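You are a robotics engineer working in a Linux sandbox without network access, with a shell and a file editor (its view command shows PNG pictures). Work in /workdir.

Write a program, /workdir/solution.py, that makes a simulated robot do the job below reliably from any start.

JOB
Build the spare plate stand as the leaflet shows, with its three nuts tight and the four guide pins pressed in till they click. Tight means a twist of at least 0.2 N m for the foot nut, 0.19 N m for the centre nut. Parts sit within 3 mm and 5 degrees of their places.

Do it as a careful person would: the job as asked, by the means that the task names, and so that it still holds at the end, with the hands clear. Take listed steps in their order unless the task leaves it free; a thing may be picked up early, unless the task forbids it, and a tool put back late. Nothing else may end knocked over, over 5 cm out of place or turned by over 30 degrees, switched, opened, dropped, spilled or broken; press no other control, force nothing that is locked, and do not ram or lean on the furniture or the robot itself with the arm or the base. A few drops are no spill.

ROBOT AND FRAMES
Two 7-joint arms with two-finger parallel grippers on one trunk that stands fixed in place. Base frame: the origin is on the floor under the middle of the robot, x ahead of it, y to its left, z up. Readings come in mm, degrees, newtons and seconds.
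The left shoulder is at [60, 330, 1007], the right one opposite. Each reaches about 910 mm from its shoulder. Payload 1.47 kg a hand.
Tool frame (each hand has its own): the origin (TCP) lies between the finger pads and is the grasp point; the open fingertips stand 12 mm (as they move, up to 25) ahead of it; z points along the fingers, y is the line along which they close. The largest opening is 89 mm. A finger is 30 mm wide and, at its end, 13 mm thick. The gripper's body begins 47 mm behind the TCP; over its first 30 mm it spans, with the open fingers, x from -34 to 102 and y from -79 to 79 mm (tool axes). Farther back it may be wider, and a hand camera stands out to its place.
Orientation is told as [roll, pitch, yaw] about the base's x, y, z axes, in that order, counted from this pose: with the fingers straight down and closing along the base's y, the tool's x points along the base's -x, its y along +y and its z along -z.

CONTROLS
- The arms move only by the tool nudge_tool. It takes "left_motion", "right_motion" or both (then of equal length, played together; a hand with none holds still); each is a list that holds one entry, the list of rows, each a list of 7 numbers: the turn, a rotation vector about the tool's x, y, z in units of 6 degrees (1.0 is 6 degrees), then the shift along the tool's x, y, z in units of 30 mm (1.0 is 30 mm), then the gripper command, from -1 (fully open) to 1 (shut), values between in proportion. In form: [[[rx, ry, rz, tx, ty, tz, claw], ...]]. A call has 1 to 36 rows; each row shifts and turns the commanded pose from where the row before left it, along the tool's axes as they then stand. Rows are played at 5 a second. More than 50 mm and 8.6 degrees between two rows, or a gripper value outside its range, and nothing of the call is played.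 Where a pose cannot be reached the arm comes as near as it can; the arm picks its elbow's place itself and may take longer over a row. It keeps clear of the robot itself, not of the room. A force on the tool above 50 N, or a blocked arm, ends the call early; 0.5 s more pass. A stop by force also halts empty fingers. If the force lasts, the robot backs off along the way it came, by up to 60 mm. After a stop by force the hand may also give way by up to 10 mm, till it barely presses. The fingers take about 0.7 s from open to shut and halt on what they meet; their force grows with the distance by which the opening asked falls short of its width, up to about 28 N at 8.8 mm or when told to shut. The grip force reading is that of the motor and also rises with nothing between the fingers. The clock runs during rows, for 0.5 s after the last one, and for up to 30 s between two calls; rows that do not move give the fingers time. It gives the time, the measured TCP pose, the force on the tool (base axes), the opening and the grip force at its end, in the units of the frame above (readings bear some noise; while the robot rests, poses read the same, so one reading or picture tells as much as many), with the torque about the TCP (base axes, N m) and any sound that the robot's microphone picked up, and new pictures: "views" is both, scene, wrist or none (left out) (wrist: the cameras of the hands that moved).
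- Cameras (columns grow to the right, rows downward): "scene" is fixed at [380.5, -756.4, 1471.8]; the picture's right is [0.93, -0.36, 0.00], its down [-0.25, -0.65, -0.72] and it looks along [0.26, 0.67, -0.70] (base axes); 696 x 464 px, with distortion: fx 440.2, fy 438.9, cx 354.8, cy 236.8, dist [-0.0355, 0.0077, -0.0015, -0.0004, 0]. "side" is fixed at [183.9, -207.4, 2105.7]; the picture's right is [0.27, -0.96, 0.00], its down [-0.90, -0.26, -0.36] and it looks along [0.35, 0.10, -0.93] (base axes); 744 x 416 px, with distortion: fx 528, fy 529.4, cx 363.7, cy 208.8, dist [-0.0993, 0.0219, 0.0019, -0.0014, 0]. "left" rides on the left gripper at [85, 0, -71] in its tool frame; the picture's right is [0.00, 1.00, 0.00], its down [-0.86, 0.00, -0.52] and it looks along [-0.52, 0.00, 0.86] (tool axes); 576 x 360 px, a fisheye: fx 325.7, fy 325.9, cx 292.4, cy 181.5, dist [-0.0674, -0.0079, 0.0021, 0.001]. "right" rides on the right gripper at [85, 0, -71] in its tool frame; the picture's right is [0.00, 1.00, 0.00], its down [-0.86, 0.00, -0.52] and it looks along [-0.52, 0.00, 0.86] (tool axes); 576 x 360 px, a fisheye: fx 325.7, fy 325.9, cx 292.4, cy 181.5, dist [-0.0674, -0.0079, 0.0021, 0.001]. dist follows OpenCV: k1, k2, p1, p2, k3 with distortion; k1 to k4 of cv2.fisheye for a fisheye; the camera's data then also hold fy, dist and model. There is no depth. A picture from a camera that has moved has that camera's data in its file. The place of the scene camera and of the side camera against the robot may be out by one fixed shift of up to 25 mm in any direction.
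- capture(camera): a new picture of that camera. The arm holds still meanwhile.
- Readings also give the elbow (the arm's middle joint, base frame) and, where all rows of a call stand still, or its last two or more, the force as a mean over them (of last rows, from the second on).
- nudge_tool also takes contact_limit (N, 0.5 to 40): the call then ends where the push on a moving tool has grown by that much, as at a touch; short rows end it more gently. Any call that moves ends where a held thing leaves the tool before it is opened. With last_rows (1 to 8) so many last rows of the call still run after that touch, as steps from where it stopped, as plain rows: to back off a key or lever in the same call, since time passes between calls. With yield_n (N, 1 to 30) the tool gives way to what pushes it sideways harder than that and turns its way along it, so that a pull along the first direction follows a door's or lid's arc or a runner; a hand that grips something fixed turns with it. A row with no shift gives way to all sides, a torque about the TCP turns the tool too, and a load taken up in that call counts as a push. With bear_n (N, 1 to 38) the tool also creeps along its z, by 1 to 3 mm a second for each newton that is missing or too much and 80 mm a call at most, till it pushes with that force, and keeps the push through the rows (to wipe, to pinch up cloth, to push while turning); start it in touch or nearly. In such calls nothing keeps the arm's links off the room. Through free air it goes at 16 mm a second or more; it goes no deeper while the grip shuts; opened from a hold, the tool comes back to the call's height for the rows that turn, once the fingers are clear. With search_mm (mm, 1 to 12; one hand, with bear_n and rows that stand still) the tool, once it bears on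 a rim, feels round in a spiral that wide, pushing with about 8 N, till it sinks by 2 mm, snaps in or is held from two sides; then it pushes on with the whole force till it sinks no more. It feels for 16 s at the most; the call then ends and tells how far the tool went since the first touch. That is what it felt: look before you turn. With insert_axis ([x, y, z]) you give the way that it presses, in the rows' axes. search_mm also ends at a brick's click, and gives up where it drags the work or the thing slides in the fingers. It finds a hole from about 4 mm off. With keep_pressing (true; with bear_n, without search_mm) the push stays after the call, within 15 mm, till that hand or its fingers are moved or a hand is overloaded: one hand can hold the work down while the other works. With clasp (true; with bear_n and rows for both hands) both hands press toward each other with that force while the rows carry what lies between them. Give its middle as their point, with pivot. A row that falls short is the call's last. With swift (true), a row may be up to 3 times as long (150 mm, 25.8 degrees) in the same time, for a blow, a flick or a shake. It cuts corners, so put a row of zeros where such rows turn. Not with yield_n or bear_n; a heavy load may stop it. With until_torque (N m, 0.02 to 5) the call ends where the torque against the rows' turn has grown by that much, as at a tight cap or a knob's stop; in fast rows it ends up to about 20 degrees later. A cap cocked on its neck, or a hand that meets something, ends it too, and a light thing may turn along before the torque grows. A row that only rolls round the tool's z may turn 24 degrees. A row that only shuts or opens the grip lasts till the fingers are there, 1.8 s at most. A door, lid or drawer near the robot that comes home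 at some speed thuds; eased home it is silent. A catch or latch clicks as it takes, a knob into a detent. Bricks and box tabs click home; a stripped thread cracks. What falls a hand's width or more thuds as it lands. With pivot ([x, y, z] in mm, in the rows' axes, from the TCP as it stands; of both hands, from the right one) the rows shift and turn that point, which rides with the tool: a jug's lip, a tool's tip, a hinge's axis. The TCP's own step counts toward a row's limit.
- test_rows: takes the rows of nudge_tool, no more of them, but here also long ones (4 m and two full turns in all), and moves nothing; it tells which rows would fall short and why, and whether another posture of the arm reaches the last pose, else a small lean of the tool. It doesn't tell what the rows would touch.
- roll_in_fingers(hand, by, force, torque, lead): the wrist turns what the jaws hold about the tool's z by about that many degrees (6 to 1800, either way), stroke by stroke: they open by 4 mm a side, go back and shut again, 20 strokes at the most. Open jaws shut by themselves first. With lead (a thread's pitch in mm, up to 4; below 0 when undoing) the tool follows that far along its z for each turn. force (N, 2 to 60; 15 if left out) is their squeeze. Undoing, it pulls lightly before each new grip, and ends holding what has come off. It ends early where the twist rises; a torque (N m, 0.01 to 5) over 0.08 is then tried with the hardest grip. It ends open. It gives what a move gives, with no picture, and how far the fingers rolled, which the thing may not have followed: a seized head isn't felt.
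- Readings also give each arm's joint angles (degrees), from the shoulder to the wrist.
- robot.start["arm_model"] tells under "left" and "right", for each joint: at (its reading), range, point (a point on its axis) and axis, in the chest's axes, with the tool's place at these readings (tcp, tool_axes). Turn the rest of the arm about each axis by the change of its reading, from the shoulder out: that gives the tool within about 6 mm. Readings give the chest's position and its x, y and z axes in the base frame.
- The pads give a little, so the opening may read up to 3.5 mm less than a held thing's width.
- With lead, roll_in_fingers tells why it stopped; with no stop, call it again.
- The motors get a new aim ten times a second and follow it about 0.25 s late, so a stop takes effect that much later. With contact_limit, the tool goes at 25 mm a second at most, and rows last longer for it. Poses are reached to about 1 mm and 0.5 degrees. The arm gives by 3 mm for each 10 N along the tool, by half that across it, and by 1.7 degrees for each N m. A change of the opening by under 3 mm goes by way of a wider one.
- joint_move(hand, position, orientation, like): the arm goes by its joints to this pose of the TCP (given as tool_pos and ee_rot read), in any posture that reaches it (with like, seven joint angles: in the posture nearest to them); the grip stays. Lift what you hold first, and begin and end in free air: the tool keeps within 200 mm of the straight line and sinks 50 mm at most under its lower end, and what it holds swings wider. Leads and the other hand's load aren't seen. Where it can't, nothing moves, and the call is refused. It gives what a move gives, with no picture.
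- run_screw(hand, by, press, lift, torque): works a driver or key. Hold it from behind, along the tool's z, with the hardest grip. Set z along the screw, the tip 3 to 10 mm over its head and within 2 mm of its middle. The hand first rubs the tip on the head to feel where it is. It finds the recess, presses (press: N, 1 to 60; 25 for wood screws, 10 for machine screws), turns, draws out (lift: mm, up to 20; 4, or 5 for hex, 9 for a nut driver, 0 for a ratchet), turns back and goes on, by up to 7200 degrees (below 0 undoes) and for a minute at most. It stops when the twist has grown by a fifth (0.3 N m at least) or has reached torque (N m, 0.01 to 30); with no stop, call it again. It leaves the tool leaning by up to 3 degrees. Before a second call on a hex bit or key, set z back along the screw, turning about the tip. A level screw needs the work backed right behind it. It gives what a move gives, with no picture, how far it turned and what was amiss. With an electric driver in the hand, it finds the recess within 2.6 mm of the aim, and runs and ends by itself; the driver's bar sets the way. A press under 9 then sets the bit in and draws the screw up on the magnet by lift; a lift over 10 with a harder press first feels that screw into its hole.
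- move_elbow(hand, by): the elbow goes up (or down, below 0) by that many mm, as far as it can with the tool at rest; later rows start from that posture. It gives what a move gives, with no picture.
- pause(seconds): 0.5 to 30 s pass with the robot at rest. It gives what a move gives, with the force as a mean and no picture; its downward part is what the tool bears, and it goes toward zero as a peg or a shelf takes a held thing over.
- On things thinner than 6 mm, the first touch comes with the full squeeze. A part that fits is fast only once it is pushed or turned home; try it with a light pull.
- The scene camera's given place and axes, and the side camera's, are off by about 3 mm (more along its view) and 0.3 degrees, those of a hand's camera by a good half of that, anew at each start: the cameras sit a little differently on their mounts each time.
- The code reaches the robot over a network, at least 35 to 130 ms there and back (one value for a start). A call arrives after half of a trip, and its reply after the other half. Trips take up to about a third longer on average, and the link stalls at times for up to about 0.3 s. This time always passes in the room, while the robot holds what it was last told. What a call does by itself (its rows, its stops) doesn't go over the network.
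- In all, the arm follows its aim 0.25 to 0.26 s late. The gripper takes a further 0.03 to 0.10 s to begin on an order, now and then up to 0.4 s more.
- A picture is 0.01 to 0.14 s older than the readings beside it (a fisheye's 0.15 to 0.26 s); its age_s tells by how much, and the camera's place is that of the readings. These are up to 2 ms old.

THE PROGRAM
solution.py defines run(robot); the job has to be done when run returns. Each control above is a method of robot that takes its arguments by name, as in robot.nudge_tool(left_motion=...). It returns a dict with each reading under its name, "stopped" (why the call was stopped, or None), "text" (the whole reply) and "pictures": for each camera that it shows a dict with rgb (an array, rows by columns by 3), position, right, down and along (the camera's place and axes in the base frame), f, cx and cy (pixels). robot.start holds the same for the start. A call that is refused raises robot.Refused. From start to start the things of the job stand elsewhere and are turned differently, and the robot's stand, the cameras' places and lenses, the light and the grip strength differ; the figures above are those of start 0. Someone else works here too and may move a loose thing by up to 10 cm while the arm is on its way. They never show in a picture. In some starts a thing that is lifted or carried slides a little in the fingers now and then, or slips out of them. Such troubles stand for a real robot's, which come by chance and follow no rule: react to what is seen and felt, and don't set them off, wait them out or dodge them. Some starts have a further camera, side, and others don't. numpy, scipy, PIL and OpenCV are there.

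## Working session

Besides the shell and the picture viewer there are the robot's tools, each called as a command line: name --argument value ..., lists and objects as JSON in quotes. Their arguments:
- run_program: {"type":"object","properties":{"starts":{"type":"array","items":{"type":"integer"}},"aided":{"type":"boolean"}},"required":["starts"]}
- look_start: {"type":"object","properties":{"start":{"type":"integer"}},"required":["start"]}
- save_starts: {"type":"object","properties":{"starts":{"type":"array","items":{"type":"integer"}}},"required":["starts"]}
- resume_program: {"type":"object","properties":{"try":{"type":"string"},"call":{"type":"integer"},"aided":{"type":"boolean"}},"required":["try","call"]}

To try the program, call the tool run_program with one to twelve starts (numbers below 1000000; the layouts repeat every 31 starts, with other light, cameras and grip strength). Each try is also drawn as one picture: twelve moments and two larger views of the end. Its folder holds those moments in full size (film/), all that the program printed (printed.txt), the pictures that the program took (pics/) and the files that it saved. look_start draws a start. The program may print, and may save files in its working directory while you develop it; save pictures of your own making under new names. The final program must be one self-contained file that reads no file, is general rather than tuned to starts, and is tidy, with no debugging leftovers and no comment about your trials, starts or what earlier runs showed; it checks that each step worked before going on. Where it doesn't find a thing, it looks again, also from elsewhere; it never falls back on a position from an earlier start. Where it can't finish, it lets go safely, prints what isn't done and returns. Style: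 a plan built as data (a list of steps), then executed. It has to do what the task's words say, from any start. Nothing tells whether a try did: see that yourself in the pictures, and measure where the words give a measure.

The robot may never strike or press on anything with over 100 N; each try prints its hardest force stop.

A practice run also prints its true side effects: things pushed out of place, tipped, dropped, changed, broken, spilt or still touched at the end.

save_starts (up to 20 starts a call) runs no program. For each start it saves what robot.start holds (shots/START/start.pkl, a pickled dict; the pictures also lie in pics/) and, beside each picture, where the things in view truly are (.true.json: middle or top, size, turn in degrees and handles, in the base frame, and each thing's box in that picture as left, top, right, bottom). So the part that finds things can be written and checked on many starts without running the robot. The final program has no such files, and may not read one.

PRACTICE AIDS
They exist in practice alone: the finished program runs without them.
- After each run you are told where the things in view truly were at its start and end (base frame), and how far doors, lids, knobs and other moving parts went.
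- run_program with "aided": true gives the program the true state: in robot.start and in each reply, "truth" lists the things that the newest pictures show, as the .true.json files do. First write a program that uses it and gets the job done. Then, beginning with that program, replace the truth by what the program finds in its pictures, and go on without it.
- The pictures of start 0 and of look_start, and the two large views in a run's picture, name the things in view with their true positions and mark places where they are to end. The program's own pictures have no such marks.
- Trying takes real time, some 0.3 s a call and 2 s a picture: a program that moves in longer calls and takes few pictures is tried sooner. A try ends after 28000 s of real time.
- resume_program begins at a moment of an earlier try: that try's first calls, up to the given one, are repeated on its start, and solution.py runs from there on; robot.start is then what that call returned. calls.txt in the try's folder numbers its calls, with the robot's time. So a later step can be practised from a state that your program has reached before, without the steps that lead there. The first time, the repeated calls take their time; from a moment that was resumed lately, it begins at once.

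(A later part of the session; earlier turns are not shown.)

```bash
cd /workdir; cat dev/src/g_job.py
```

```text
# ---------------------------------------------------------------- the work

@dataclass(eq=False)
class Seat:
    """A part's place on its parent, the height above that at which the two meet, and that at which it rests when set down."""
    kind: Kind
    parent: Kind
    place: tuple
    entry: float
    proud: float = 0.0
    torque: float = 0.0


HIGH_LOOKOUTS = ((620, 330), (620, -330), (560, 100), (560, -100), (700, 450), (700, -450))
LOOKOUTS = {"left": ((60, 340), (170, 220), (150, 20), (20, 130)), "right": ((20, -450), (0, -280), (110, -130))}
STILL, SLIDING = (0.3, 0.5, 0.5, 0.3, 0.3, 0.7), (0.3, 0.5, 4, 0.3, 0.3, 0.7)
TILTING, TURNING = (0.3, 0.5, 0.5, 0.3, 3, 0.7), (3, 0.5, 3, 0.5, 4, 1)
# How a load may have moved in the fingers. Each group is tried only if the fit so far falls that much short of the usual.
SLIPS = (
    (0, [((0, 0, 0, 0, 0, 0), STILL)]),
    (0.03, [((0, 0, -fall, 0, pitch, 0), freedom) for fall in (0, 5)
            for pitch, freedom in ((0, SLIDING), (0, TILTING), (0, TURNING), (8, TURNING), (-8, TURNING))]),
    (0.15, [((0, 0, -fall, 0, 0, 0), SLIDING) for fall in range(10, 51, 5)]),
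    (0.15, [((ahead, 0, -fall, 0, pitch, 0), TURNING) for pitch in (0, 8, -8, 16, -16, 26, -26, 40, -40)
            for ahead, fall in ((0, 0), (0, -5), (0, 7), (4, 2), (-4, 2))]),
)
SCATTER = ((0, 0), (0, 0), (1.5, 0), (-1.5, 0), (0, 1.5), (0, -1.5))
STROKE_LIFT = 3.0
ATTEMPTS = 8


class Job:
    def __init__(self, robot):
        self.arms = {hand: Arm(robot, hand) for hand in HANDS}
        self.arm, self.bench = self.arms["left"], Bench()
        self.seated, self.fast, self.stand_is_lost = {}, set(), False
        self.load = self.move = self.origin = self.grasp = self.usual_grasp = self.usual_support = None

    # ---- getting about

    def use(self, hand):
        if self.arm.hand != hand:
            self.park()
        self.arm = self.arms[hand]
        if self.arm.swivel >= 90:
            self.unwind()
        return self.arm

    def high_pose(self, x, y):
        place = np.array([x, y * side_of(self.arm.hand), 1120])
        return tool(place, outward(self.arm.hand, place))

    def park(self):
        self.travel(self.high_pose(280, 620), OPEN)

    def unwind(self):
        """Brings an arm that has twisted itself back to its usual posture, high above the table."""
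        with contextlib.suppress(Trouble):
            self.travel(self.high_pose(520, 450), OPEN)
        self.arm.swing(self.high_pose(520, 450))

    def travel(self, pose, opening=0.0):
        """Takes the hand to a pose by a clear path, changing its opening only once it is under way."""
        arm, riding = self.arm, fingers(self.arm.width)
        riding += self.load.kind.solids.at(inv(self.grasp)) if self.load else fingers(opening)
        path = route(arm.hand, arm.pose, pose, riding, self.bench.obstacles(self.load), self.load and self.bench.pits())
        early = min(2, len(path) - 1)
        arm.follow(path, [arm.opening] * early + [opening] * (len(path) - early))
        arm.raise_elbow()

    def look_from(self, hand, pose):
        """A view from that pose, or from higher up if there is no room for the hand."""
        poses = np.array(within_reach(hand, [raised(pose, by) for by in (0, 50, 100, 150, 200)]))
        room = room_around(hand, poses, fingers(OPEN), self.bench.obstacles()).min(axis=1)
        self.use(hand)
        self.travel(poses[np.argmax(room.clip(max=15))], OPEN)
        return self.arm.look()

    def close_views(self, place):
        """Three views of whatever is on the table at a place."""
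        place = np.append(place[:2], self.bench.top_near(place))
        hand = min(HANDS, key=lambda hand: norm(place - shoulder(hand)) - 80 * (hand == self.arm.hand))
        return [self.look_from(hand, camera_pose(place, 290, outward(hand, place) + turn, pitch))
                for turn, pitch in ((60, 12), (0, 31), (-60, 12))]

    # ---- finding things

    @property
    def base(self):
        return self.bench.all(BASE)[0]

    def lookout(self, offset):
        return camera_pose(self.base.place + (*offset, 0), 400)

    def find_base(self):
        views = []
        for x, y in HIGH_LOOKOUTS:
            hand, pose = "left" if y > 0 else "right", camera_pose((x, y, TABLE), 540)
            if len(views) < 2:
                self.arm = self.arms[hand]
                self.arm.swing(pose)
                views.append(self.arm.look())
            else:
                views.append(self.look_from(hand, pose))
            if len(views) > 1:
                self.bench = Bench()
                self.bench.measure_room(views)
                if self.bench.discover(views, [BASE]):
                    return
        raise Trouble("the base is nowhere to be seen")

    def survey(self):
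        """Looks over the whole table, checks each arm and its camera against the base, and finds all things."""
        views, base = [], self.base
        for hand, offsets in LOOKOUTS.items():
            side = side_of(hand)
            poses = [self.lookout(offset) for offset in offsets]
            poses += [camera_pose(base.place + (0, 30 * side, 13), 280, 180 + turn * side, pitch)
                      for turn, pitch in ((0, 5), (90, 15), (-90, 15))]
            own = [self.look_from(hand, pose) for pose in poses]
            mount, pose, support = calibrate(base.pose, own, Solids())
            if support < 0.5:
                self.stand_is_lost = True
                raise Trouble(f"the {hand} camera does not show the base clearly")
            base.pose = base.pose if views else pose
            self.arm.mount, self.arm.offset = mount, self.arm.offset + base.place - pose[:3, 3]
            for view in own:
                view.mount, view.given = mount, shifted(view.given, base.place - pose[:3, 3])
            views += own
        self.bench.discover(views, (COLUMN, CARRIER, SLIDE, HOLDER, REST, RAIL, FOOT_NUT, PIN, CENTRE_NUT))

    def examine(self, kind, place, seat=None):
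        """Looks closely at a place for a missing part, which may also have come to sit in the seat."""
        views = self.close_views(place)
        if not (seat and seat.kind is kind and self.confirm(seat, views, 0.72)):
            self.bench.discover(views, [kind], place, enough=1.9)

    def search(self, seat=None):
        """Looks again for any part whose place is not known: first where it was last seen, then all round."""
        bench, views = self.bench, []
        for kind in bench.missing(PARTS):
            if kind in bench.last_seen:
                self.examine(kind, bench.last_seen.pop(kind), seat)
        places = [(hand, self.lookout(offset)) for hand, offsets in LOOKOUTS.items() for offset in offsets]
        for hand, pose in sorted(places, key=lambda place: (place[0] != self.arm.hand, norm(place[1] - self.arm.pose))):
            if not bench.missing(PARTS):
                return
            views.append(self.look_from(hand, pose))
            bench.review(views[-1])
            for thing in bench.discover(views, bench.missing(PARTS)) if len(views) > 1 else ():
                bench.forget(thing)
                self.examine(thing.kind.upright, thing.place, seat)

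    def sight_stand(self, view, piece=None):
        """Brings the stand's place up to date from a view: first as a whole, then by the piece that matters, if it shows well."""
        seen = self.bench.track_stand([view])
        note("stand", *DEV["stand"])
        if not seen:
            self.stand_is_lost = True
            raise Trouble("the stand is not where it was")
        if piece and len(outline(piece.kind, piece.pose, view, self.bench.solids(piece))[0]) > 30:
            pose, support = refine(piece.kind, piece.pose, [view], self.bench.solids(piece), (1, 1, 0.2, 0.05, 0.05, 1), CLOSE)
            if support > 0.6:
                self.bench.move_stand(piece, pose)

    # ---- picking up

    def still_there(self, thing, view):
        """Fits a part afresh to a view, and tells whether it lies as the plan took it to."""
        pose, support = self.bench.fit(thing, [view], 1.2)
        if support < 0.85:
            pose, support = max((pose, support), self.bench.fit(thing, [view], 6), key=lambda fit: fit[1] + 0.1 * (fit[0] is pose))
        if support < 0.5:
            self.bench.forget(thing)
            return False
        shift, thing.pose = thing.distance_from(pose), pose
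        return not self.bench.turn_over(thing, view) and shift < 4

    def approach(self, move):
        """Brings the open hand round the part. Returns False if things are no longer as the plan took them to be."""
        thing, arm = move.thing, self.use(move.hand)
        self.travel(raised(thing.pose @ move.held, HOVER), move.grip.opening)
        view = arm.look()
        if self.bench.review(view) or not self.still_there(thing, view):
            return False
        for height in (HOVER / 2, 4):
            if arm.feel(raised(thing.pose @ move.held, height), 8):
                self.bench.forget(thing)
                raise Trouble(f"the hand met something on its way down to the {thing.kind.name}")
        if not self.still_there(thing, arm.look()):
            arm.go(raised(arm.pose, HOVER))
            return False
        arm.settle(thing.pose @ move.held, 1.0)
        return True

    def take(self, move):
        """Shuts the hand on the part, sees how it sits between the fingers and lifts it a little."""
        thing, arm = move.thing, self.arm
        arm.grip(0)
        if thing.kind in FLAT_RAILS and 0.9 < abs(arm.width - move.grip.width) < 3 and abs(arm.width - 17) < 2:
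            thing.kind = RAIL if arm.width > 17 else RAIL_ON_SIDE
            raise Trouble("the rail's width shows that it lies another way up")
        view = arm.look()
        miss = inv(move.held) @ inv(thing.pose) @ arm.pose
        guess = arm.pose @ inv(move.held @ frame(miss[:3, 3] * (1, 0, 1), pitch=math.degrees(math.asin(miss[0, 2]))))
        freedom = (1.5, 0.5, 1 if thing.is_propped else 0.3, 0.3, 0.7, 0 if thing.kind.is_round else 1)
        thing.pose, support = refine(thing.kind, guess, [view], self.bench.solids(thing), freedom, WIDE, self.pivot())
        if support < 0.5 or not -3.5 < arm.width - move.grip.width < 2.5:
            self.bench.forget(thing)
            raise Trouble(f"the fingers did not get a proper hold of the {thing.kind.name}")
        self.load, self.origin, self.usual_support = thing, thing.pose, support
        self.grasp = self.usual_grasp = inv(thing.pose) @ arm.pose
        arm.go(raised(arm.pose, 25), 12)

    def pivot(self):
        """The level frame between the finger pads, about whose y axis a held part may turn."""
        return frame(apply(self.arm.pose, (0, 0, 15)), tool_angles(self.arm.pose)[0])

    def see_load(self, view):
        """Finds how the load sits in the hand, where it may have slid down or turned. Returns whether it could."""
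        thing, pivot, expected = self.load, self.pivot(), self.arm.pose @ inv(self.usual_grasp)
        kind, others, region = thing.kind, self.bench.solids(thing), view.covered_by(thing.kind.solids.at(expected), 20)
        best_score = best_support = -np.inf
        for shortfall, trials in SLIPS:
            for change, freedom in trials if best_support < self.usual_support - shortfall else ():
                pose, support = refine(kind, pivot @ twist(change) @ inv(pivot) @ expected, [view], others, freedom, WIDE, pivot)
                shift = apply(pose - expected, (0, 0, kind.height / 2))
                doubt = 0.05 * norm(shift * (1, 1, 0.3 if shift[2] < 0 else 1)) + 0.025 * turn_between(pose, expected)
                score = support + view.overlap(kind, pose, region) - min(doubt, 0.35)
                if score > best_score:
                    best_score, best_support, thing.pose = score, support, pose
        DEV["support"] = best_support
        if best_support < 0.45 or self.arm.width < self.move.grip.width - 4:
            return False
        self.grasp = inv(thing.pose) @ self.arm.pose
        if thing.distance_from(expected) > 2:
            self.usual_grasp = self.grasp
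        return True

    # ---- setting down

    def withdraw(self):
        """Rises until the fingertips are above whatever stands between them, as far as the arm reaches."""
        pose = self.arm.pose
        self.rise(np.clip(self.bench.top_near(pose[:3, 3]) + 40 - pose[2, 3], 30, 110))

    def rise(self, height, step=20.0):
        arm = self.arm
        while height > 30 and Posture(arm.hand, raised(arm.pose, height)).stretch[0] > FULL_STRETCH:
            height -= 10
        arm.go(raised(arm.pose, height), step)

    def let_go(self):
        """Opens the hand and rises. Returns what it held."""
        arm, thing = self.arm, self.load
        arm.ease()
        thing.pose, self.load = arm.pose @ inv(self.grasp), None
        arm.grip(self.move.grip.opening)
        self.withdraw()
        return thing

    def set_down(self, goal, is_tipped=False):
        """Lowers the load until it touches and lets go. If it has swung round in the fingers, it is lowered as it hangs."""
        arm = self.arm

        def has_swung():
            return turn_between(self.grasp, self.move.held) > 20

        def over(height):
            return raised(goal, height) @ (self.move.held if has_swung() else self.grasp)

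        self.travel(over(90 if has_swung() else 45))
        self.see_load(arm.look())
        if arm.width < EMPTY:
            raise Trouble(f"the {self.load.kind.name} is no longer in the hand")
        arm.feel(over(22), 8) or arm.feel(over(8), 8) or arm.feel(over(-12 if has_swung() else -5), 4, 4)
        thing = self.let_go()
        if is_tipped:
            goal = max(goal @ symmetries(thing.kind) @ tipping(thing.kind), key=lambda pose: pose[2, 2])
            thing.kind, goal[2, 3] = thing.kind.becomes, TABLE
        thing.pose = goal
        self.still_there(thing, arm.look())

    def set_in(self, seat):
        """Lines the load up with its seat by sight and lowers it by feel, trying a little aside if it meets the rim."""
        arm, thing, parent, clicks = self.arm, self.load, self.parent_of(seat), self.arm.clicks
        inside = inv(parent.pose) @ self.move.goal

        def over(height, offset=(0, 0)):
            return shifted(parent.pose @ inside, self.pivot()[:3, :3] @ (*offset, height)) @ self.grasp

        def height():
            return (arm.pose @ inv(self.grasp) - parent.pose @ inside)[2, 3]

        def take_aim():
            view = arm.look()
            if not self.see_load(view):
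                raise Trouble(f"the {thing.kind.name} has slipped in the hand")
            self.sight_stand(view, parent)

        self.fast.discard(seat)
        self.travel(over(seat.entry + 22))
        take_aim()
        for tried, offset in enumerate(SCATTER):
            arm.go(over(seat.entry + 9))
            take_aim()
            if tried and thing.distance_from(arm.pose @ inv(self.move.held)) > 6:
                raise Trouble(f"the {thing.kind.name} has shifted in the hand and does not go into its place")
            arm.settle(over(seat.entry + 4, offset), 0.6, inv(self.grasp)[:3, 3])
            arm.feel(over(max(seat.entry - 7, seat.proud - 2), offset), 4, 3)
            note("height", height())
            self.sink(seat, height)
            for force, highest in ((16, 10), (24, 6.5)) if thing.kind is PIN else ():
                if arm.clicks == clicks and height() < highest:
                    arm.bear(force)
                    note("pressed", force, height(), arm.clicks - clicks)
                if arm.clicks > clicks:
                    self.fast.add(seat)
            if seat in self.fast or thing.kind is not PIN and height() < seat.proud + 3:
                self.bench.forget(self.let_go())
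                if not self.confirm(seat, [arm.look()]):
                    raise Trouble(f"the {thing.kind.name} is not seen in its place")
                return
            arm.ease()
            arm.go(raised(arm.pose, max(seat.entry + 9 - height(), 3)), 10)
        self.stand_is_lost = True
        raise Trouble(f"the {thing.kind.name} does not go into its place")

    def sink(self, seat, height):
        """Lowers the load for as long as it makes way, giving way a little sideways wherever it catches."""
        arm, before, start = self.arm, np.inf, self.arm.pose
        while seat.proud + 1.5 < height() < before - 0.5 and norm((arm.pose - start)[:2, 3]) < 5:
            before = height()
            if before < seat.entry - 3:
                arm.feel(raised(arm.pose, seat.proud - 3 - before), 9)
                note("height feel", height())
            if height() > seat.proud + 1.5:
                arm.bear(7)
                note("height bear", height())

    def confirm(self, seat, views, least_support=0.5):
        """Checks by sight whether a part sits in a seat, and notes it if so. A pin that has not clicked counts as loose."""
        thing = Thing(seat.kind, raised(self.place_of(seat), 0 if seat in self.fast else seat.proud))
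        pose, support = refine(thing.kind, thing.pose, views, self.bench.solids(), (1, 1, 0.5, 0.3, 0.3, 1), CLOSE)
        shares = [self.bench.share(thing, view, thing.kind.colours) for view in views]
        note("confirm", thing.kind.name, float(support), thing.distance_from(pose), np.array(shares))
        if support < least_support or thing.distance_from(pose) > 3 or any(share < 0.3 for share in shares):
            return False
        thing.pose = frame((*pose[:2, 3], thing.place[2]), heading(pose[:3, 0]))
        self.bench.things.append(thing)
        if thing.kind is not PIN or seat in self.fast:
            thing.loose, self.seated[seat] = False, thing
        return True

    def carry_out(self, move, seat=None):
        self.move = move
        if not self.approach(move):
            return
        if move.purpose == "twist":
            self.arm.grip(0)
            self.arm.grip(move.grip.opening)
            self.withdraw()
            self.bench.forget(move.thing)
            return
        self.take(move)
        if move.purpose == "fit":
            self.set_in(seat)
        else:
            self.set_down(move.goal, move.purpose == "tip")

    # ---- after trouble

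    def recover(self):
        """Gets the hand free and clear, putting back what it still holds, and makes the planner try another grip."""
        arm, thing = self.arm, self.load
        arm.ease()
        if self.move:
            self.move.grip.cost += 1
        if thing:
            arm.grip(0)
            thing.pose = arm.pose @ inv(self.grasp)
        if thing and arm.width >= EMPTY:
            rises = np.arange(15, 91, 15)
            room = thing.kind.solids.gaps(np.array([raised(thing.pose, by) for by in rises]), self.bench.solids(thing))
            self.rise(rises[np.argmax(room.min(axis=1).clip(max=5))], 12)
            self.set_down(self.origin)
        else:
            if arm.opening == 0 and arm.width >= EMPTY:
                arm.grip(min(arm.width + 10, OPEN))
            self.load = None
            if thing:
                note("DROP", thing.kind.name, six(thing.pose))
                self.bench.forget(thing)
            with contextlib.suppress(Trouble):
                self.rise(np.clip(TABLE + 300 - arm.pose[2, 3], 0, HOVER))
            if arm.swivel > 45:
                self.unwind()
        if self.stand_is_lost:
            self.stand_is_lost = not self.bench.find_stand([self.look_from(arm.hand, self.lookout((0, y))) for y in (80, -80)])

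    def attempt(self, title, action, *details):
        """Carries out one step of the plan, again and again if there is trouble. Returns whether it is done."""
        for attempt in range(ATTEMPTS):
            try:
                if attempt:
                    self.recover()
                action(self, *details)
                return True
            except Trouble as trouble:
                print(f"{title}: {trouble}")
        return False

    def give_up(self):
        """Leaves nothing in the hand and takes it away."""
        def set_down_here():
            if self.load:
                self.arm.feel(raised(self.arm.pose, TABLE - self.arm.pose[2, 3]), 5)
                self.let_go()

        for action in (self.recover, set_down_here, self.park):
            try:
                action()
            except Trouble as trouble:
                print(f"giving up: {trouble}")

    # ---- the steps

    def parent_of(self, seat):
        return self.bench.all(seat.parent)[0]

    def place_of(self, seat):
        return self.parent_of(seat).pose @ frame(seat.place)

    def fit(self, seat):
        """Brings a part into a seat, by way of whatever moves that takes."""
        for _ in range(16):
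            if seat not in self.seated:
                self.search(seat)
            if seat in self.seated:
                return
            move = plan_move(self.bench, self.bench.all(seat.kind, loose=True), self.place_of(seat), seat.entry + 20)
            if move is None:
                for thing in self.bench.all(seat.kind, loose=True):
                    self.bench.forget(thing)
                raise Trouble(f"no {seat.kind.name} is within reach")
            self.carry_out(move, seat)
        raise Trouble(f"the {seat.kind.name} is still not in its place")

    def make_room(self, *seats):
        """Moves aside a part that stands where the hand must swing to turn these nuts."""
        def roomy():
            strokes = [plan_strokes(self.bench, seat.kind, self.place_of(seat), self.seated.get(seat)) for seat in seats]
            return all(stroke and stroke.first - stroke.last > 45 for stroke in strokes)

        for _ in range(4):
            self.search()
            move = not roomy() and plan_clearing(self.bench, [self.place_of(seat)[:3, 3] for seat in seats], roomy)
            if not move:
                return
            self.carry_out(move)

    def fetch(self, *kinds):
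        """Brings nearer those parts of these kinds that the finished stand would put out of reach."""
        for _ in range(5):
            self.search()
            moves = (plan_fetching(self.bench, thing) for kind in kinds for thing in self.bench.all(kind, loose=True))
            move = next(filter(None, moves), None)
            if not move:
                return
            self.carry_out(move)

    def tighten(self, seat):
        """Turns a nut down stroke by stroke. Once it resists, goes on in small steps until the twist reads high enough."""
        self.make_room(seat)
        nut = self.seated[seat]
        plan = plan_strokes(self.bench, seat.kind, self.place_of(seat), nut)
        if plan is None:
            raise Trouble(f"there is no room to turn the {seat.kind.name}")
        arm, opening = self.use(plan.hand), plan.grip.opening
        note("strokes", plan.hand, tool_angles(plan.grip.pose)[1], plan.first, plan.last, plan.entry)

        def sweep(start, end):
            return [frame(self.place_of(seat)[:3, 3] + (0, 0, STROKE_LIFT), yaw) @ plan.grip.pose
                    for yaw in np.linspace(start, end, math.ceil(abs(start - end) / 8) + 1)]

        self.travel(raised(sweep(plan.entry, plan.first)[0], 25), opening)
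        self.sight_stand(arm.look(), self.parent_of(seat))
        stroke, axis = sweep(plan.first, plan.last), self.place_of(seat)[:3, 3]
        if arm.feel(sweep(plan.entry, plan.first)[0], 8):
            raise Trouble(f"the hand met something on its way down to the {seat.kind.name}")
        arm.follow(sweep(plan.entry, plan.first))
        turns, resists, firm = 0.0, False, 0
        while firm < 3:
            if turns > seat.proud + 4:
                raise Trouble(f"the {seat.kind.name} does not get tight")
            start = None
            if resists:
                twists = self.turn_in_steps(axis, min(plan.first - plan.last, 60))
                note("twists", turns, np.array(twists))
                firm, resists = firm + sum(twist > seat.torque + 0.02 for twist in twists), max(twists) > 0.15
            else:
                stopped = arm.play(stroke[:1] + stroke, [opening] + [0] * len(stroke), until_torque=0.22)
                resists, start = stopped or arm.torque_about(axis) > 0.12 or turns > seat.proud + 1, None if stopped else stroke[-1]
            here = plan.first + wrap(tool_angles(arm.pose)[0] - plan.first)
            turns += max(plan.first - here, 10) / 360
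            back = [arm.pose if start is None else start] + sweep(here, plan.first if firm < 3 else plan.entry)[1:]
            arm.follow(back, [opening] * len(back), start)
        self.withdraw()
        view, nut.pose = arm.look(), self.place_of(seat)
        self.sight_stand(view)
        pose, support = refine(nut.kind, raised(nut.pose, 2), [view], self.bench.solids(nut), (1, 1, 3, 0, 0, 0), WIDE)
        if support > 0.6 and pose[2, 3] - nut.place[2] > seat.proud - 1.5:
            raise Trouble(f"the {seat.kind.name} is stiff but not down on its seat")
        self.fast.add(seat)

    def turn_in_steps(self, axis, angle):
        """Grips a nut and turns it 5 degrees at a time, giving way to sideways force. Returns the twist after each step."""
        arm, twists = self.arm, []
        arm.grip(0)
        for _ in range(round(angle / 5)):
            arm.follow([shifted(turned(arm.pose, axis, -5), arm.force * GIVE)])
            twists.append(arm.torque_about(axis))
        return twists

    def inspect(self, *seats):
        """Looks at the finished stand and fits again whichever of these parts is out of its place."""
        views = self.close_views(self.base.place)
        self.sight_stand(views[1], self.parent_of(seats[0]))
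        for seat in seats:
            if seat in self.seated:
                self.bench.forget(self.seated.pop(seat))
                self.confirm(seat, views)
            self.fit(seat)


COLUMN_SEAT = Seat(COLUMN, BASE, (0, 0, 13), 21)
FOOT_NUT_SEATS = [Seat(FOOT_NUT, BASE, (x, y, 19), 15, 6, 0.2) for x, y in pair(78)]
SLIDE_SEAT = Seat(SLIDE, COLUMN, (0, 0, 81), 55)
CARRIER_SEAT = Seat(CARRIER, SLIDE, (0, 0, 68), 23)
CENTRE_NUT_SEAT = Seat(CENTRE_NUT, SLIDE, (0, 0, 78), 13, 6.5, 0.19)
RAIL_SEATS = [Seat(RAIL, CARRIER, (0, y, 10), 7) for y in (31.5, -31.5)]
PIN_SEATS = [Seat(PIN, CARRIER, (x, y, 2), 8, 4) for x, y in corners(62, 50)]

PLAN = [
    ("find the base", Job.find_base),
    ("find the parts", Job.survey),
    ("set the column on the base", Job.fit, COLUMN_SEAT),
    ("make room for the foot nuts", Job.make_room, *FOOT_NUT_SEATS),
    ("put on the first foot nut", Job.fit, FOOT_NUT_SEATS[0]),
    ("tighten the first foot nut", Job.tighten, FOOT_NUT_SEATS[0]),
    ("put on the second foot nut", Job.fit, FOOT_NUT_SEATS[1]),
    ("tighten the second foot nut", Job.tighten, FOOT_NUT_SEATS[1]),
    ("put the slide in the column", Job.fit, SLIDE_SEAT),
    ("bring far parts nearer", Job.fetch, CENTRE_NUT, RAIL, PIN),
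    ("lay the carrier on the slide", Job.fit, CARRIER_SEAT),
    ("put on the centre nut", Job.fit, CENTRE_NUT_SEAT),
    ("tighten the centre nut", Job.tighten, CENTRE_NUT_SEAT),
    *((f"lay rail {number}", Job.fit, seat) for number, seat in enumerate(RAIL_SEATS, 1)),
    *((f"press in guide pin {number}", Job.fit, seat) for number, seat in enumerate(PIN_SEATS, 1)),
    ("check the rails and pins", Job.inspect, *RAIL_SEATS, *PIN_SEATS),
    ("take the hands away", Job.park),
]


def run(robot):
    job = Job(robot)
    for number, step in enumerate(PLAN):
        if not job.attempt(*step):
            job.give_up()
            print("Not done:", ", ".join(title for title, *_ in PLAN[number:]))
            return
    print("The stand is built.")
```

```bash
cd /workdir; cat dev/src/a_geometry.py dev/src/b_parts.py dev/src/d_arm.py
```

```text
"""Builds the spare plate stand from the leaflet.

The hand cameras find the parts and keep a model of the table up to date, a
planner picks a hand, a grasp and a clear path for each part, and the steps of
PLAN are carried out in order, each checked before the next one begins.
Lengths are in mm, angles in degrees, poses are 4 x 4 matrices in the base frame.
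"""
import contextlib
import functools
import itertools
import math
from dataclasses import dataclass, field, replace

import cv2
import numpy as np
from numpy.linalg import inv, norm
from scipy.spatial.transform import Rotation

HANDS = ("left", "right")
TABLE = 740.0


class Trouble(Exception):
    """Something did not go as planned."""


# ---------------------------------------------------------------- geometry

def frame(place=(0, 0, 0), yaw=0.0, pitch=0.0, roll=0.0):
    (cy, sy), (cp, sp), (cr, sr) = ((math.cos(a), math.sin(a)) for a in map(math.radians, (yaw, pitch, roll)))
    return np.array([[cy * cp, cy * sp * sr - sy * cr, cy * sp * cr + sy * sr, place[0]],
                     [sy * cp, sy * sp * sr + cy * cr, sy * sp * cr - cy * sr, place[1]],
                     [-sp, cp * sr, cp * cr, place[2]],
                     [0.0, 0.0, 0.0, 1.0]])


def twist(amounts):
    """The small motion given by three shifts and three turns about x, y and z."""
    return frame(amounts[:3], *amounts[:2:-1])


def apply(pose, points):
    return np.asarray(points, float) @ pose[:3, :3].T + pose[:3, 3]


def shifted(pose, by):
    return frame(by) @ pose


def raised(pose, by):
    return shifted(pose, (0, 0, by))


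def turned(pose, centre, angle):
    """The pose after a turn about the vertical through a point."""
    return frame(centre, angle) @ frame(-np.asarray(centre)) @ pose


def heading(vector):
    return math.degrees(math.atan2(vector[1], vector[0]))


def wrap(angle):
    return (angle + 180) % 360 - 180


def turn_between(a, b):
    return math.degrees(math.acos(np.clip((np.trace(a[:3, :3].T @ b[:3, :3]) - 1) / 2, -1, 1)))


class Solids:
    """A union of boxes and cylinders, each with its own frame and half sizes."""

    def __init__(self, poses=(), halves=(), rounds=()):
        self.poses = np.reshape(poses, (-1, 4, 4)).astype(float)
        self.halves = np.reshape(halves, (-1, 3)).astype(float)
        self.rounds = np.array(rounds, bool)

    def __add__(self, other):
        return Solids(np.concatenate([self.poses, other.poses]), np.concatenate([self.halves, other.halves]),
                      np.concatenate([self.rounds, other.rounds]))

    def __iter__(self):
        return (Solids(*one) for one in zip(self.poses, self.halves, self.rounds[:, None]))

    def at(self, pose):
        return Solids(pose @ self.poses, self.halves, self.rounds)

    def grown(self, by):
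        return Solids(self.poses, self.halves + by, self.rounds)

    def local(self, points):
        return (np.asarray(points, float)[None] - self.poses[:, None, :3, 3]) @ self.poses[:, :3, :3]

    def distances(self, points):
        """The signed distance of every point from every solid."""
        local = self.local(points)
        out = np.abs(local) - self.halves[:, None]
        radial = np.hypot(local[self.rounds, :, 0], local[self.rounds, :, 1]) - self.halves[self.rounds, :1]
        out[self.rounds, :, 0], out[self.rounds, :, 1] = radial, -np.inf
        return norm(np.maximum(out, 0), axis=2) + np.minimum(out.max(axis=2), 0)

    def distance(self, points):
        return self.distances(points).min(axis=0, initial=np.inf)

    def only(self, keep):
        return Solids(self.poses[keep], self.halves[keep], self.rounds[keep])

    def near(self, point, radius):
        return self.only(self.distances([point])[:, 0] < radius)

    def gaps(self, poses, others, rise=0.0):
        """The least room between these solids, set at each pose and swept up by rise, and each of the others."""
        mine = poses[:, None] @ self.poses
        mine[..., 2, 3] += rise / 2
        found = others.distances(mine[..., :3, 3].reshape(-1, 3)).T.reshape(*mine.shape[:2], -1)
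        found -= norm(self.halves, axis=1)[:, None] + rise / 2
        pose, own, other = np.nonzero(found < 30)
        a, b = mine[pose, own], others.poses[other]
        axes_a, axes_b = a[:, :3, :3].transpose(0, 2, 1), b[:, :3, :3].transpose(0, 2, 1)
        both = np.concatenate([axes_a, axes_b], axis=1)
        axes = np.concatenate([both, np.cross(both, (0, 0, 1)), np.cross(axes_a[:, :, None], axes_b[:, None]).reshape(-1, 9, 3)], axis=1) + 1e-9
        axes /= norm(axes, axis=2, keepdims=True)
        room = np.abs(axes @ (b - a)[:, :3, 3:])[..., 0] - np.abs(axes[..., 2]) * rise / 2
        for placed, halves, rounds in ((a, self.halves[own], self.rounds[own]), (b, others.halves[other], others.rounds[other])):
            x, y, z = (np.abs(axes @ placed[:, :3, :3]) * halves[:, None]).transpose(2, 0, 1)
            room -= np.where(rounds[:, None], np.hypot(x, y), x + y) + z
        found[pose, own, other] = room.max(axis=1, initial=-np.inf)
        return found.min(axis=1)

    def hides(self, eye, points):
        """For each point, whether a solid lies between it and the eye."""
        start = self.local([eye])
        ray = self.local(points) - start + 1e-9
        one, two = (-self.halves[:, None] - start) / ray, (self.halves[:, None] - start) / ray
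        enter, leave = np.minimum(one, two), np.maximum(one, two)
        start, ray = start[self.rounds, :, :2], ray[self.rounds, :, :2]
        square = (ray * ray).sum(axis=2)
        middle = -(ray * start).sum(axis=2) / square
        spread = np.sqrt(np.maximum(middle ** 2 - ((start * start).sum(axis=2) - self.halves[self.rounds, :1] ** 2) / square, 0))
        enter[self.rounds, :, 0], leave[self.rounds, :, 0] = middle - spread, middle + spread
        enter, leave = enter.max(axis=2), leave.min(axis=2)
        return ((enter < leave) & (enter < 1) & (leave > 0)).any(axis=0)

    def skin(self, step):
        """Points spread over the surface."""
        found = [np.zeros((0, 3))]
        for pose, half, is_round in zip(self.poses, self.halves, self.rounds):
            grid = np.stack(np.meshgrid(*(np.linspace(-1, 1, int(2 * h / step) + 2) for h in half)), -1).reshape(-1, 3)
            grid = grid[np.abs(grid).max(axis=1) == 1]
            if is_round:
                grid[:, :2] *= (np.abs(grid[:, :2]).max(axis=1) / (norm(grid[:, :2], axis=1) + 1e-9))[:, None]
            found.append(apply(pose, grid * half))
        return np.concatenate(found)

    def rims(self, step):
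        """Points along all edges, as rows of: place, normal of one face, normal of the other."""
        found = [np.zeros((0, 3, 3))]
        for pose, half, is_round in zip(self.poses, self.halves, self.rounds):
            axes, rows = np.eye(3), []
            if is_round:
                for angle in np.linspace(0, math.tau, max(12, int(math.tau * half[0] / step)), endpoint=False):
                    out = np.array([math.cos(angle), math.sin(angle), 0])
                    rows += [(half * (out + end), out, end) for end in (axes[2], -axes[2])]
            else:
                for axis, one, two in itertools.product(range(3), (1, -1), (1, -1)):
                    count = max(1, int(2 * half[axis] / step))
                    normals = one * axes[axis - 1], two * axes[axis - 2]
                    rows += [(half * (sum(normals) + along * axes[axis]), *normals)
                             for along in (2 * np.arange(count) + 1) / count - 1]
            rows = np.array(rows) @ pose[:3, :3].T
            rows[:, 0] += pose[:3, 3]
            found.append(rows)
        return np.concatenate(found)


def block(xs, ys, zs):
    low, high = np.sort(np.array([xs, ys, zs], float), axis=1).T
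    return Solids(frame((low + high) / 2), (high - low) / 2, [False])


def slab(length, width, zs, places=((0, 0),)):
    return union(block((x - length / 2, x + length / 2), (y - width / 2, y + width / 2), zs) for x, y in places)


def rod(diameter, zs, places=((0, 0),)):
    boxes = slab(diameter, diameter, zs, places)
    return Solids(boxes.poses, boxes.halves, ~boxes.rounds)


def union(solids):
    return sum(solids, Solids())


def pair(x):
    return [(x, 0), (-x, 0)]


def corners(x, y):
    return [(x, y), (x, -y), (-x, y), (-x, -y)]


# ---------------------------------------------------------------- the things on the table

@dataclass(eq=False)
class Kind:
    """A type of thing, lying in one way. Its frame is level and lies in the middle of its underside.

    turns is the number of headings at which it looks the same, faint holds the edges that pictures do not show well.
    For a fallen part, posture is the upright part's frame, and becomes is the kind that one tipping makes of it.
    """
    name: str
    colours: tuple
    solids: Solids
    holes: Solids = field(default_factory=Solids)
    faint: Solids = field(default_factory=Solids)
    turns: int = 2
    count: int = 1
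    bevel: float = 0.0
    upright: "Kind" = None
    becomes: "Kind" = None
    posture: np.ndarray = field(default_factory=frame)

    def __post_init__(self):
        self.upright, self.is_round = self.upright or self, self.turns > 2
        self.skin, self.core = self.solids.skin(6), self.solids.grown(-min(2.5, self.solids.halves.min())).skin(6)
        self.height = self.skin[:, 2].max()
        self.radius = norm(self.skin[:, :2], axis=1).max()
        step = np.clip(self.radius / 20, 1.5, 8)
        rims = self.solids.rims(step)
        filled = sum(self.solids.distance(rims[:, 0] + 0.2 * (a * rims[:, 1] + b * rims[:, 2])) < 0
                     for a, b in corners(1, 1))
        rims[:, 0] -= self.bevel * (rims[:, 1] + rims[:, 2])
        mouths = self.holes.rims(step)
        mouths = mouths[self.solids.distance(mouths[:, 0] + 0.2 * mouths[:, 2]) > 0]
        self.edges = np.concatenate([rims[filled == 1], mouths])

    def fallen(self, manner, posture, turns=1, becomes=None):
        points = self.solids.at(posture).rims(1)[:, 0]
        low, high = points.min(axis=0), points.max(axis=0)
        posture = shifted(posture, -np.append((low + high)[:2] / 2, low[2]))
        return replace(self, name=f"{self.name} {manner}", solids=self.solids.at(posture), holes=self.holes.at(posture),
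                       faint=self.faint.at(posture), turns=turns, becomes=becomes or self, posture=posture)


BASE = Kind("base", ("dark",), slab(230, 130, (0, 13)) + rod(6, (13, 34), pair(78)), bevel=0.3)
COLUMN = Kind("column", ("metal",), slab(190, 56, (0, 6)) + slab(80, 42.4, (6, 136)),
              rod(8.5, (0, 6), pair(78)) + slab(73, 35, (3, 136)))
SLIDE = Kind("slide", ("dark",), slab(72, 33.5, (0, 55)) + slab(79.4, 42.4, (55, 68.5))
             + rod(5.5, (68.5, 91)) + rod(5.5, (68.5, 76), pair(28)), faint=slab(80, 40, (-1, 3)))
CARRIER = Kind("carrier", ("metal",), slab(94, 48, (0, 10)) + slab(30, 120, (0, 10), pair(62))
               + rod(5, (10, 17), corners(54, 31.5)), rod(8.5, (0, 10), [(0, 0)] + pair(28)) + rod(9.5, (0, 10), corners(62, 50)),
               bevel=0.35)
RAIL = Kind("rail", ("blue",), slab(122, 18, (0, 16)), count=2)
FOOT_NUT = Kind("foot nut", ("orange", "wood"), rod(25.1, (0, 16)) + rod(27, (0.8, 15)), rod(7, (0, 16)) + rod(10.4, (8, 16)),
                turns=24, count=2, faint=rod(30, (14, 15.5)) + rod(30, (-1, 0.5)))
CENTRE_NUT = Kind("centre nut", ("metal", "wood", "orange"), rod(23.2, (0, 12.3)) + rod(25.6, (0.7, 11.5)), rod(7.2, (0, 12.3)) + rod(10.6, (6, 12.3)),
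                  turns=24, faint=rod(30, (11, 12)) + rod(30, (-1, 0.4)))
PIN = Kind("guide pin", ("red",), rod(6, (0, 8)) + rod(13.6, (8, 29)) + rod(6.2, (29, 38.6)), turns=24, count=4,
           faint=rod(16, (28.5, 38)) + rod(16, (-1, 2)))
HOLDER = Kind("parts holder", ("dark",), slab(84, 84, (0, 17)))
REST = Kind("wooden rest", ("wood", "orange"), slab(102, 10, (0, 12)) + slab(10, 76, (0, 12), pair(56)))
LEAFLET = Kind("leaflet", ("metal", "dark", "blue", "red", "orange", "wood"), slab(420, 193, (0, 2)))
LEAFLET_BOARD = Kind("leaflet's board", (), slab(420, 2, (0, 328)).at(frame((0, -96, 0), roll=-36)))
FINISHED_STAND = Kind("finished stand", (), slab(80, 43, (0, 162)) + slab(154, 120, (162, 200)))
PARTS = (COLUMN, CARRIER, SLIDE, RAIL, FOOT_NUT, PIN, CENTRE_NUT)
NUTS = (FOOT_NUT, CENTRE_NUT)

FLAT_COLUMN = COLUMN.fallen("lying flat", frame(pitch=93) @ frame(yaw=90))
FLAT_SLIDE = SLIDE.fallen("lying flat", frame(pitch=85.4) @ frame(yaw=90))
SLIDE_ON_EDGE = SLIDE.fallen("on its edge", frame(pitch=86.2))
FOOT_NUT_ON_EDGE = FOOT_NUT.fallen("on its edge", frame(pitch=90))
CENTRE_NUT_ON_EDGE = CENTRE_NUT.fallen("on its edge", frame(pitch=90))
FOOT_NUT_UPSIDE_DOWN = FOOT_NUT.fallen("upside down", frame(pitch=180), 24, FOOT_NUT_ON_EDGE)
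CENTRE_NUT_UPSIDE_DOWN = CENTRE_NUT.fallen("upside down", frame(pitch=180), 24, CENTRE_NUT_ON_EDGE)
LYING_PIN = PIN.fallen("lying down", frame(pitch=90))
RAIL_ON_END = RAIL.fallen("on its end", frame(pitch=90))
RAIL_ON_SIDE = RAIL.fallen("on its side", frame(roll=90), 2, RAIL_ON_END)
RAIL_UPSIDE_DOWN = RAIL.fallen("upside down", frame(roll=180), 2, RAIL_ON_END)
FLAT_RAILS = (RAIL, RAIL_ON_SIDE, RAIL_UPSIDE_DOWN)
OTHER_WAY_UP = {RAIL: RAIL_UPSIDE_DOWN, FOOT_NUT: FOOT_NUT_UPSIDE_DOWN, FOOT_NUT_UPSIDE_DOWN: FOOT_NUT,
                CENTRE_NUT: CENTRE_NUT_UPSIDE_DOWN, CENTRE_NUT_UPSIDE_DOWN: CENTRE_NUT}
# The fallen parts that their outline tells from upright ones.
FALLEN = (FLAT_COLUMN, FLAT_SLIDE, SLIDE_ON_EDGE, FOOT_NUT_ON_EDGE, CENTRE_NUT_ON_EDGE, LYING_PIN, RAIL_ON_SIDE, RAIL_ON_END)


@dataclass(eq=False)
class Thing:
    kind: Kind
    pose: np.ndarray
    loose: bool = True

    @property
    def place(self):
        return self.pose[:3, 3]

    @property
    def solids(self):
        return self.kind.solids.at(self.pose)

    def distance_from(self, pose):
        """How far any point of it would shift if it took that pose."""
        return np.abs(apply(pose, self.kind.skin) - apply(self.pose, self.kind.skin)).max()

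    @property
    def is_propped(self):
        """Whether it rests on something other than the table."""
        return self.place[2] > TABLE + 1.5 or self.pose[2, 2] < math.cos(math.radians(1.5))


# ---------------------------------------------------------------- the arms

FINGERS_DOWN = np.diag([-1.0, 1.0, -1.0, 1.0])
OPEN, EMPTY = 89.0, 3.0
CAMERA, CAMERA_AXIS = np.array([85.0, 0.0, -71.0]), np.array([-0.515, 0.0, 0.857])
PALM = (block((-32, 32), (-53, 53), (-47, -150)) + block((-9, 9), (-86, 86), (-45, -90)) + block((-58, -32), (-18, 18), (-78, -117))
        + block((70, 110), (-16, 16), (-62, -99)) + block((32, 80), (-10, 10), (-85, -135)) + rod(84, (-150, -290))).grown(3)
UPPER_ARM, FOREARM, ELBOW_BENDS, WRIST_BACK, WRIST_OFFSET, LINK_RADIUS = 297.7, 351.2, (10.16, 12.75), 247.0, 76.0, 55.0
FULL_STRETCH = 640.0
GIVE = np.array([0.2, 0.2, 0.3])


def tool(place, yaw=0.0, pitch=0.0, roll=0.0):
    return frame(place, yaw, pitch, roll) @ FINGERS_DOWN


def tool_angles(pose):
    """Yaw, pitch and roll of a tool pose."""
    return Rotation.from_matrix((pose @ FINGERS_DOWN)[:3, :3]).as_euler("ZYX", degrees=True)


def fingertip(opening):
    """How far the fingertips stand ahead of the TCP."""
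    return float(np.interp(opening, (0, 13, 26, 45, 67, 89), (24.3, 25.3, 25.0, 23.5, 19.5, 12.5)))


def fingers(opening):
    tip, inner = fingertip(opening), opening / 2
    return union(block((-half, half), (side * inner, side * (inner + thick)), zs) for side in (1, -1)
                 for half, thick, zs in ((15, 13, (tip, tip - 34)), (15, 21, (tip - 34, tip - 46)), (13, 32, (tip - 46, -50))))


def camera_pose(target, distance, yaw=180.0, pitch=31.0):
    """The tool pose at which its camera looks at a target from a distance; straight down unless told otherwise."""
    return tool(target, yaw, pitch) @ frame(-CAMERA - distance * CAMERA_AXIS)


def side_of(hand):
    return 1 if hand == "left" else -1


def shoulder(hand):
    return np.array([60.0, 330.0 * side_of(hand), 1007.0])


def outward(hand, place):
    """The tool's yaw at which the last joint is in the middle of its range."""
    return 180 + heading(place - shoulder(hand))


class Posture:
    """How an arm stands, elbow up, for each of a list of tool poses."""

    def __init__(self, hand, poses):
        poses = np.reshape(poses, (-1, 4, 4))
        across, along = poses[:, :3, 0], poses[:, :3, 2]
        hub = poses[:, :3, 3] - WRIST_BACK * along - shoulder(hand)
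        forearm = np.column_stack([hub[:, :2], -0.5 * norm(hub[:, :2], axis=1)])

        def dot(a, b):
            return (a * b).sum(axis=1)

        def square_to_tool(vector):
            return vector - dot(vector, along)[:, None] * along

        def pointing(rise):
            return np.column_stack([np.cos(rise) * np.cos(bearing), np.cos(rise) * np.sin(bearing), np.sin(rise)])

        ahead = square_to_tool(hub * (1, 1, 0))
        ahead /= norm(ahead, axis=1, keepdims=True)
        for _ in range(8):
            offset = square_to_tool(forearm)
            offset += np.maximum(0.3 - dot(offset, ahead), 0)[:, None] * ahead
            offset /= norm(offset, axis=1, keepdims=True)
            wrist = hub - WRIST_OFFSET * offset
            self.stretch = norm(wrist, axis=1)
            span = np.clip(self.stretch, 60, UPPER_ARM + FOREARM - 0.01)
            bearing, rise = np.arctan2(wrist[:, 1], wrist[:, 0]), np.arcsin(wrist[:, 2] / self.stretch)
            upper = np.arccos((UPPER_ARM ** 2 + span ** 2 - FOREARM ** 2) / (2 * UPPER_ARM * span))
            lower = np.arccos((FOREARM ** 2 + span ** 2 - UPPER_ARM ** 2) / (2 * FOREARM * span))
            forearm = pointing(rise - lower - math.radians(ELBOW_BENDS[1]))
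        level, hinge, sign = np.cross((0, 0, 1), pointing(0 * rise)), np.cross(offset, along), -side_of(hand)
        self.joints = np.degrees(np.column_stack([
            sign * bearing, np.pi / 2 - rise - upper, 0 * rise, upper + lower,
            sign * np.arctan2(dot(np.cross(level, hinge), forearm), dot(level, hinge)), np.arctan2(dot(forearm, offset), dot(forearm, along)),
            sign * np.arctan2(dot(np.cross(offset, across), along), dot(offset, across))]))
        self.joints += (0, -ELBOW_BENDS[0], 0, sum(ELBOW_BENDS), 0, 0, 0)
        self.links = shoulder(hand) + wrist[:, None] - np.array([0, 60, 120])[:, None] * forearm[:, None]

    @property
    def strain(self):
        """How near the arm is to its limits: 0 at ease, infinite beyond them."""
        _, _, _, elbow, roll, bend, spin = self.joints.T
        used = np.array([(self.stretch - 600) / (FULL_STRETCH - 600), (elbow - 145) / 20, (np.abs(roll) - 60) / 50,
                         (35 - bend) / 55, (bend - 125) / 25, (np.abs(spin) - 100) / 50]).clip(0)
        return np.where(used.max(axis=0) > 1, np.inf, (used ** 2).sum(axis=0) + np.abs(spin) / 400)


def within_reach(hand, poses):
    """The poses, each drawn toward the shoulder as far as the arm needs."""
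    poses = np.array(poses)
    for _ in range(4):
        inward = (shoulder(hand) - poses[:, :3, 3]) * (1, 1, 0)
        excess = np.maximum(Posture(hand, poses).stretch - FULL_STRETCH + 0.5, 0)
        poses[:, :3, 3] += inward * (1.05 * excess / norm(inward, axis=1))[:, None]
    return list(poses)


def line(hand, start, end, step=40.0, turn=7.5):
    """Poses along the straight way from one pose to another, never winding the wrist through its limit."""
    first, last = tool_angles(start), tool_angles(end)
    for angles, pose in ((first, start), (last, end)):
        middle = outward(hand, pose[:3, 3])
        angles[0] = middle + wrap(angles[0] - middle)
    way = end[:3, 3] - start[:3, 3]
    count = max(1, math.ceil(max(norm(way) / step, norm(last - first) / turn)))
    return [tool(start[:3, 3] + way * t, *(first + (last - first) * t)) for t in np.arange(1, count + 1) / count]


class Arm:
    def __init__(self, robot, hand):
        self.robot, self.hand, self.reply = robot, hand, robot.start
        self.opening, self.mount, self.offset = OPEN, np.eye(4), np.zeros(3)
        self.clicks = 0

    def call(self, control, **arguments):
        try:
            self.reply = getattr(self.robot, control)(**arguments)
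        except self.robot.Refused as refusal:
            raise Trouble(f"a move of the {self.hand} arm was refused: {refusal}") from None
        self.clicks += any(sound in self.reply["text"].partition("heard:")[2] for sound in ("snap", "click"))

    def read(self, name):
        return np.array(self.reply[f"{self.hand}_{name}"], float)

    @property
    def pose(self):
        return tool(self.read("tool_pos") + self.offset, *self.read("ee_rot")[::-1])

    @property
    def width(self):
        return float(self.read("gripper_width"))

    @property
    def force(self):
        return self.read("ft_force")

    @property
    def swivel(self):
        """How far the upper arm has turned about itself, away from the posture with the elbow on top."""
        return abs(self.read("joint angles")[2])

    def torque_about(self, point):
        """The torque on the tool about the vertical through a point, in N m."""
        return self.read("torque")[2] + np.cross(self.pose[:3, 3] - point, self.force)[2] / 1000

    def play(self, poses, openings=None, start=None, **options):
        """Moves through the poses, from the measured one unless told another start. Returns why it was stopped, if it was."""
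        openings = openings or [self.opening] * len(poses)
        rows, last = [], self.pose if start is None else start
        lead = line(self.hand, last, poses[0], 45, 8.2)[:-1]
        for pose, opening in zip(lead + list(poses), openings[:1] * len(lead) + openings):
            change, last = inv(last) @ pose, pose
            turn = Rotation.from_matrix(change[:3, :3]).as_rotvec(degrees=True)
            rows.append(np.round([*turn / 6, *change[:3, 3] / 30, np.clip(1 - 2 * opening / OPEN, -1, 1)], 6).tolist())
        for first in range(0, len(rows), 36):
            self.call("nudge_tool", **{f"{self.hand}_motion": [rows[first:first + 36]]}, **options)
            if self.reply["stopped"]:
                break
        self.opening = openings[-1]
        if "left the tool" in (self.reply["stopped"] or ""):
            raise Trouble(f"the part slipped out of the {self.hand} hand")
        if "out of reach" in self.reply["text"] and not self.reply["stopped"] and norm((last - self.pose)[:3, 3]) > 15:
            raise Trouble(f"the {self.hand} arm falls short of where it should go")
        return self.reply["stopped"]

    def follow(self, poses, openings=None, start=None):
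        stopped = self.play(poses, openings, start)
        if stopped:
            raise Trouble(f"the {self.hand} arm was {stopped}")

    def go(self, pose, step=20.0):
        self.follow(line(self.hand, self.pose, pose, step))

    def feel(self, pose, limit, step=15.0):
        """Goes straight toward a pose until the tool meets that much resistance. Returns whether it did."""
        return bool(self.play(line(self.hand, self.pose, pose, step), contact_limit=limit))

    def bear(self, force):
        """Pushes straight down with that force for a moment, giving way sideways."""
        self.play([self.pose] * 8, bear_n=force, yield_n=1, insert_axis=(-self.pose[2, :3]).round(4).tolist())

    def ease(self):
        """Gives way to what pushes on the tool, so that nothing is left under strain."""
        if norm(self.force) > 2.5:
            self.play([shifted(self.pose, self.force * GIVE)])

    def settle(self, pose, tolerance, point=(0, 0, 0)):
        """Goes to a pose nearby, and again while a point that rides with the tool reads too far off."""
        for _ in range(3):
            if norm((apply(pose, point) - apply(self.pose, point)) * (1, 1, 0.6)) > tolerance or turn_between(pose, self.pose) > 1:
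                self.go(pose)

    def grip(self, opening):
        self.play([self.pose], [opening])

    def wait(self, seconds=0.5):
        self.call("pause", seconds=seconds)

    def raise_elbow(self):
        if 30 < self.swivel < 90:
            self.call("move_elbow", hand=self.hand, by=150)

    def swing(self, pose):
        """Goes to a pose through free air by the joints, ending with the elbow up."""
        self.call("joint_move", hand=self.hand, position=pose[:3, 3].tolist(), orientation=tool_angles(pose)[::-1].tolist(),
                  like=Posture(self.hand, pose).joints[0].tolist())

    def look(self):
        self.wait()
        picture = self.robot.capture(camera=self.hand)["pictures"][self.hand]
        return View(picture, fingers(self.width).grown(1.5).at(self.pose), self.mount, self.offset)
```

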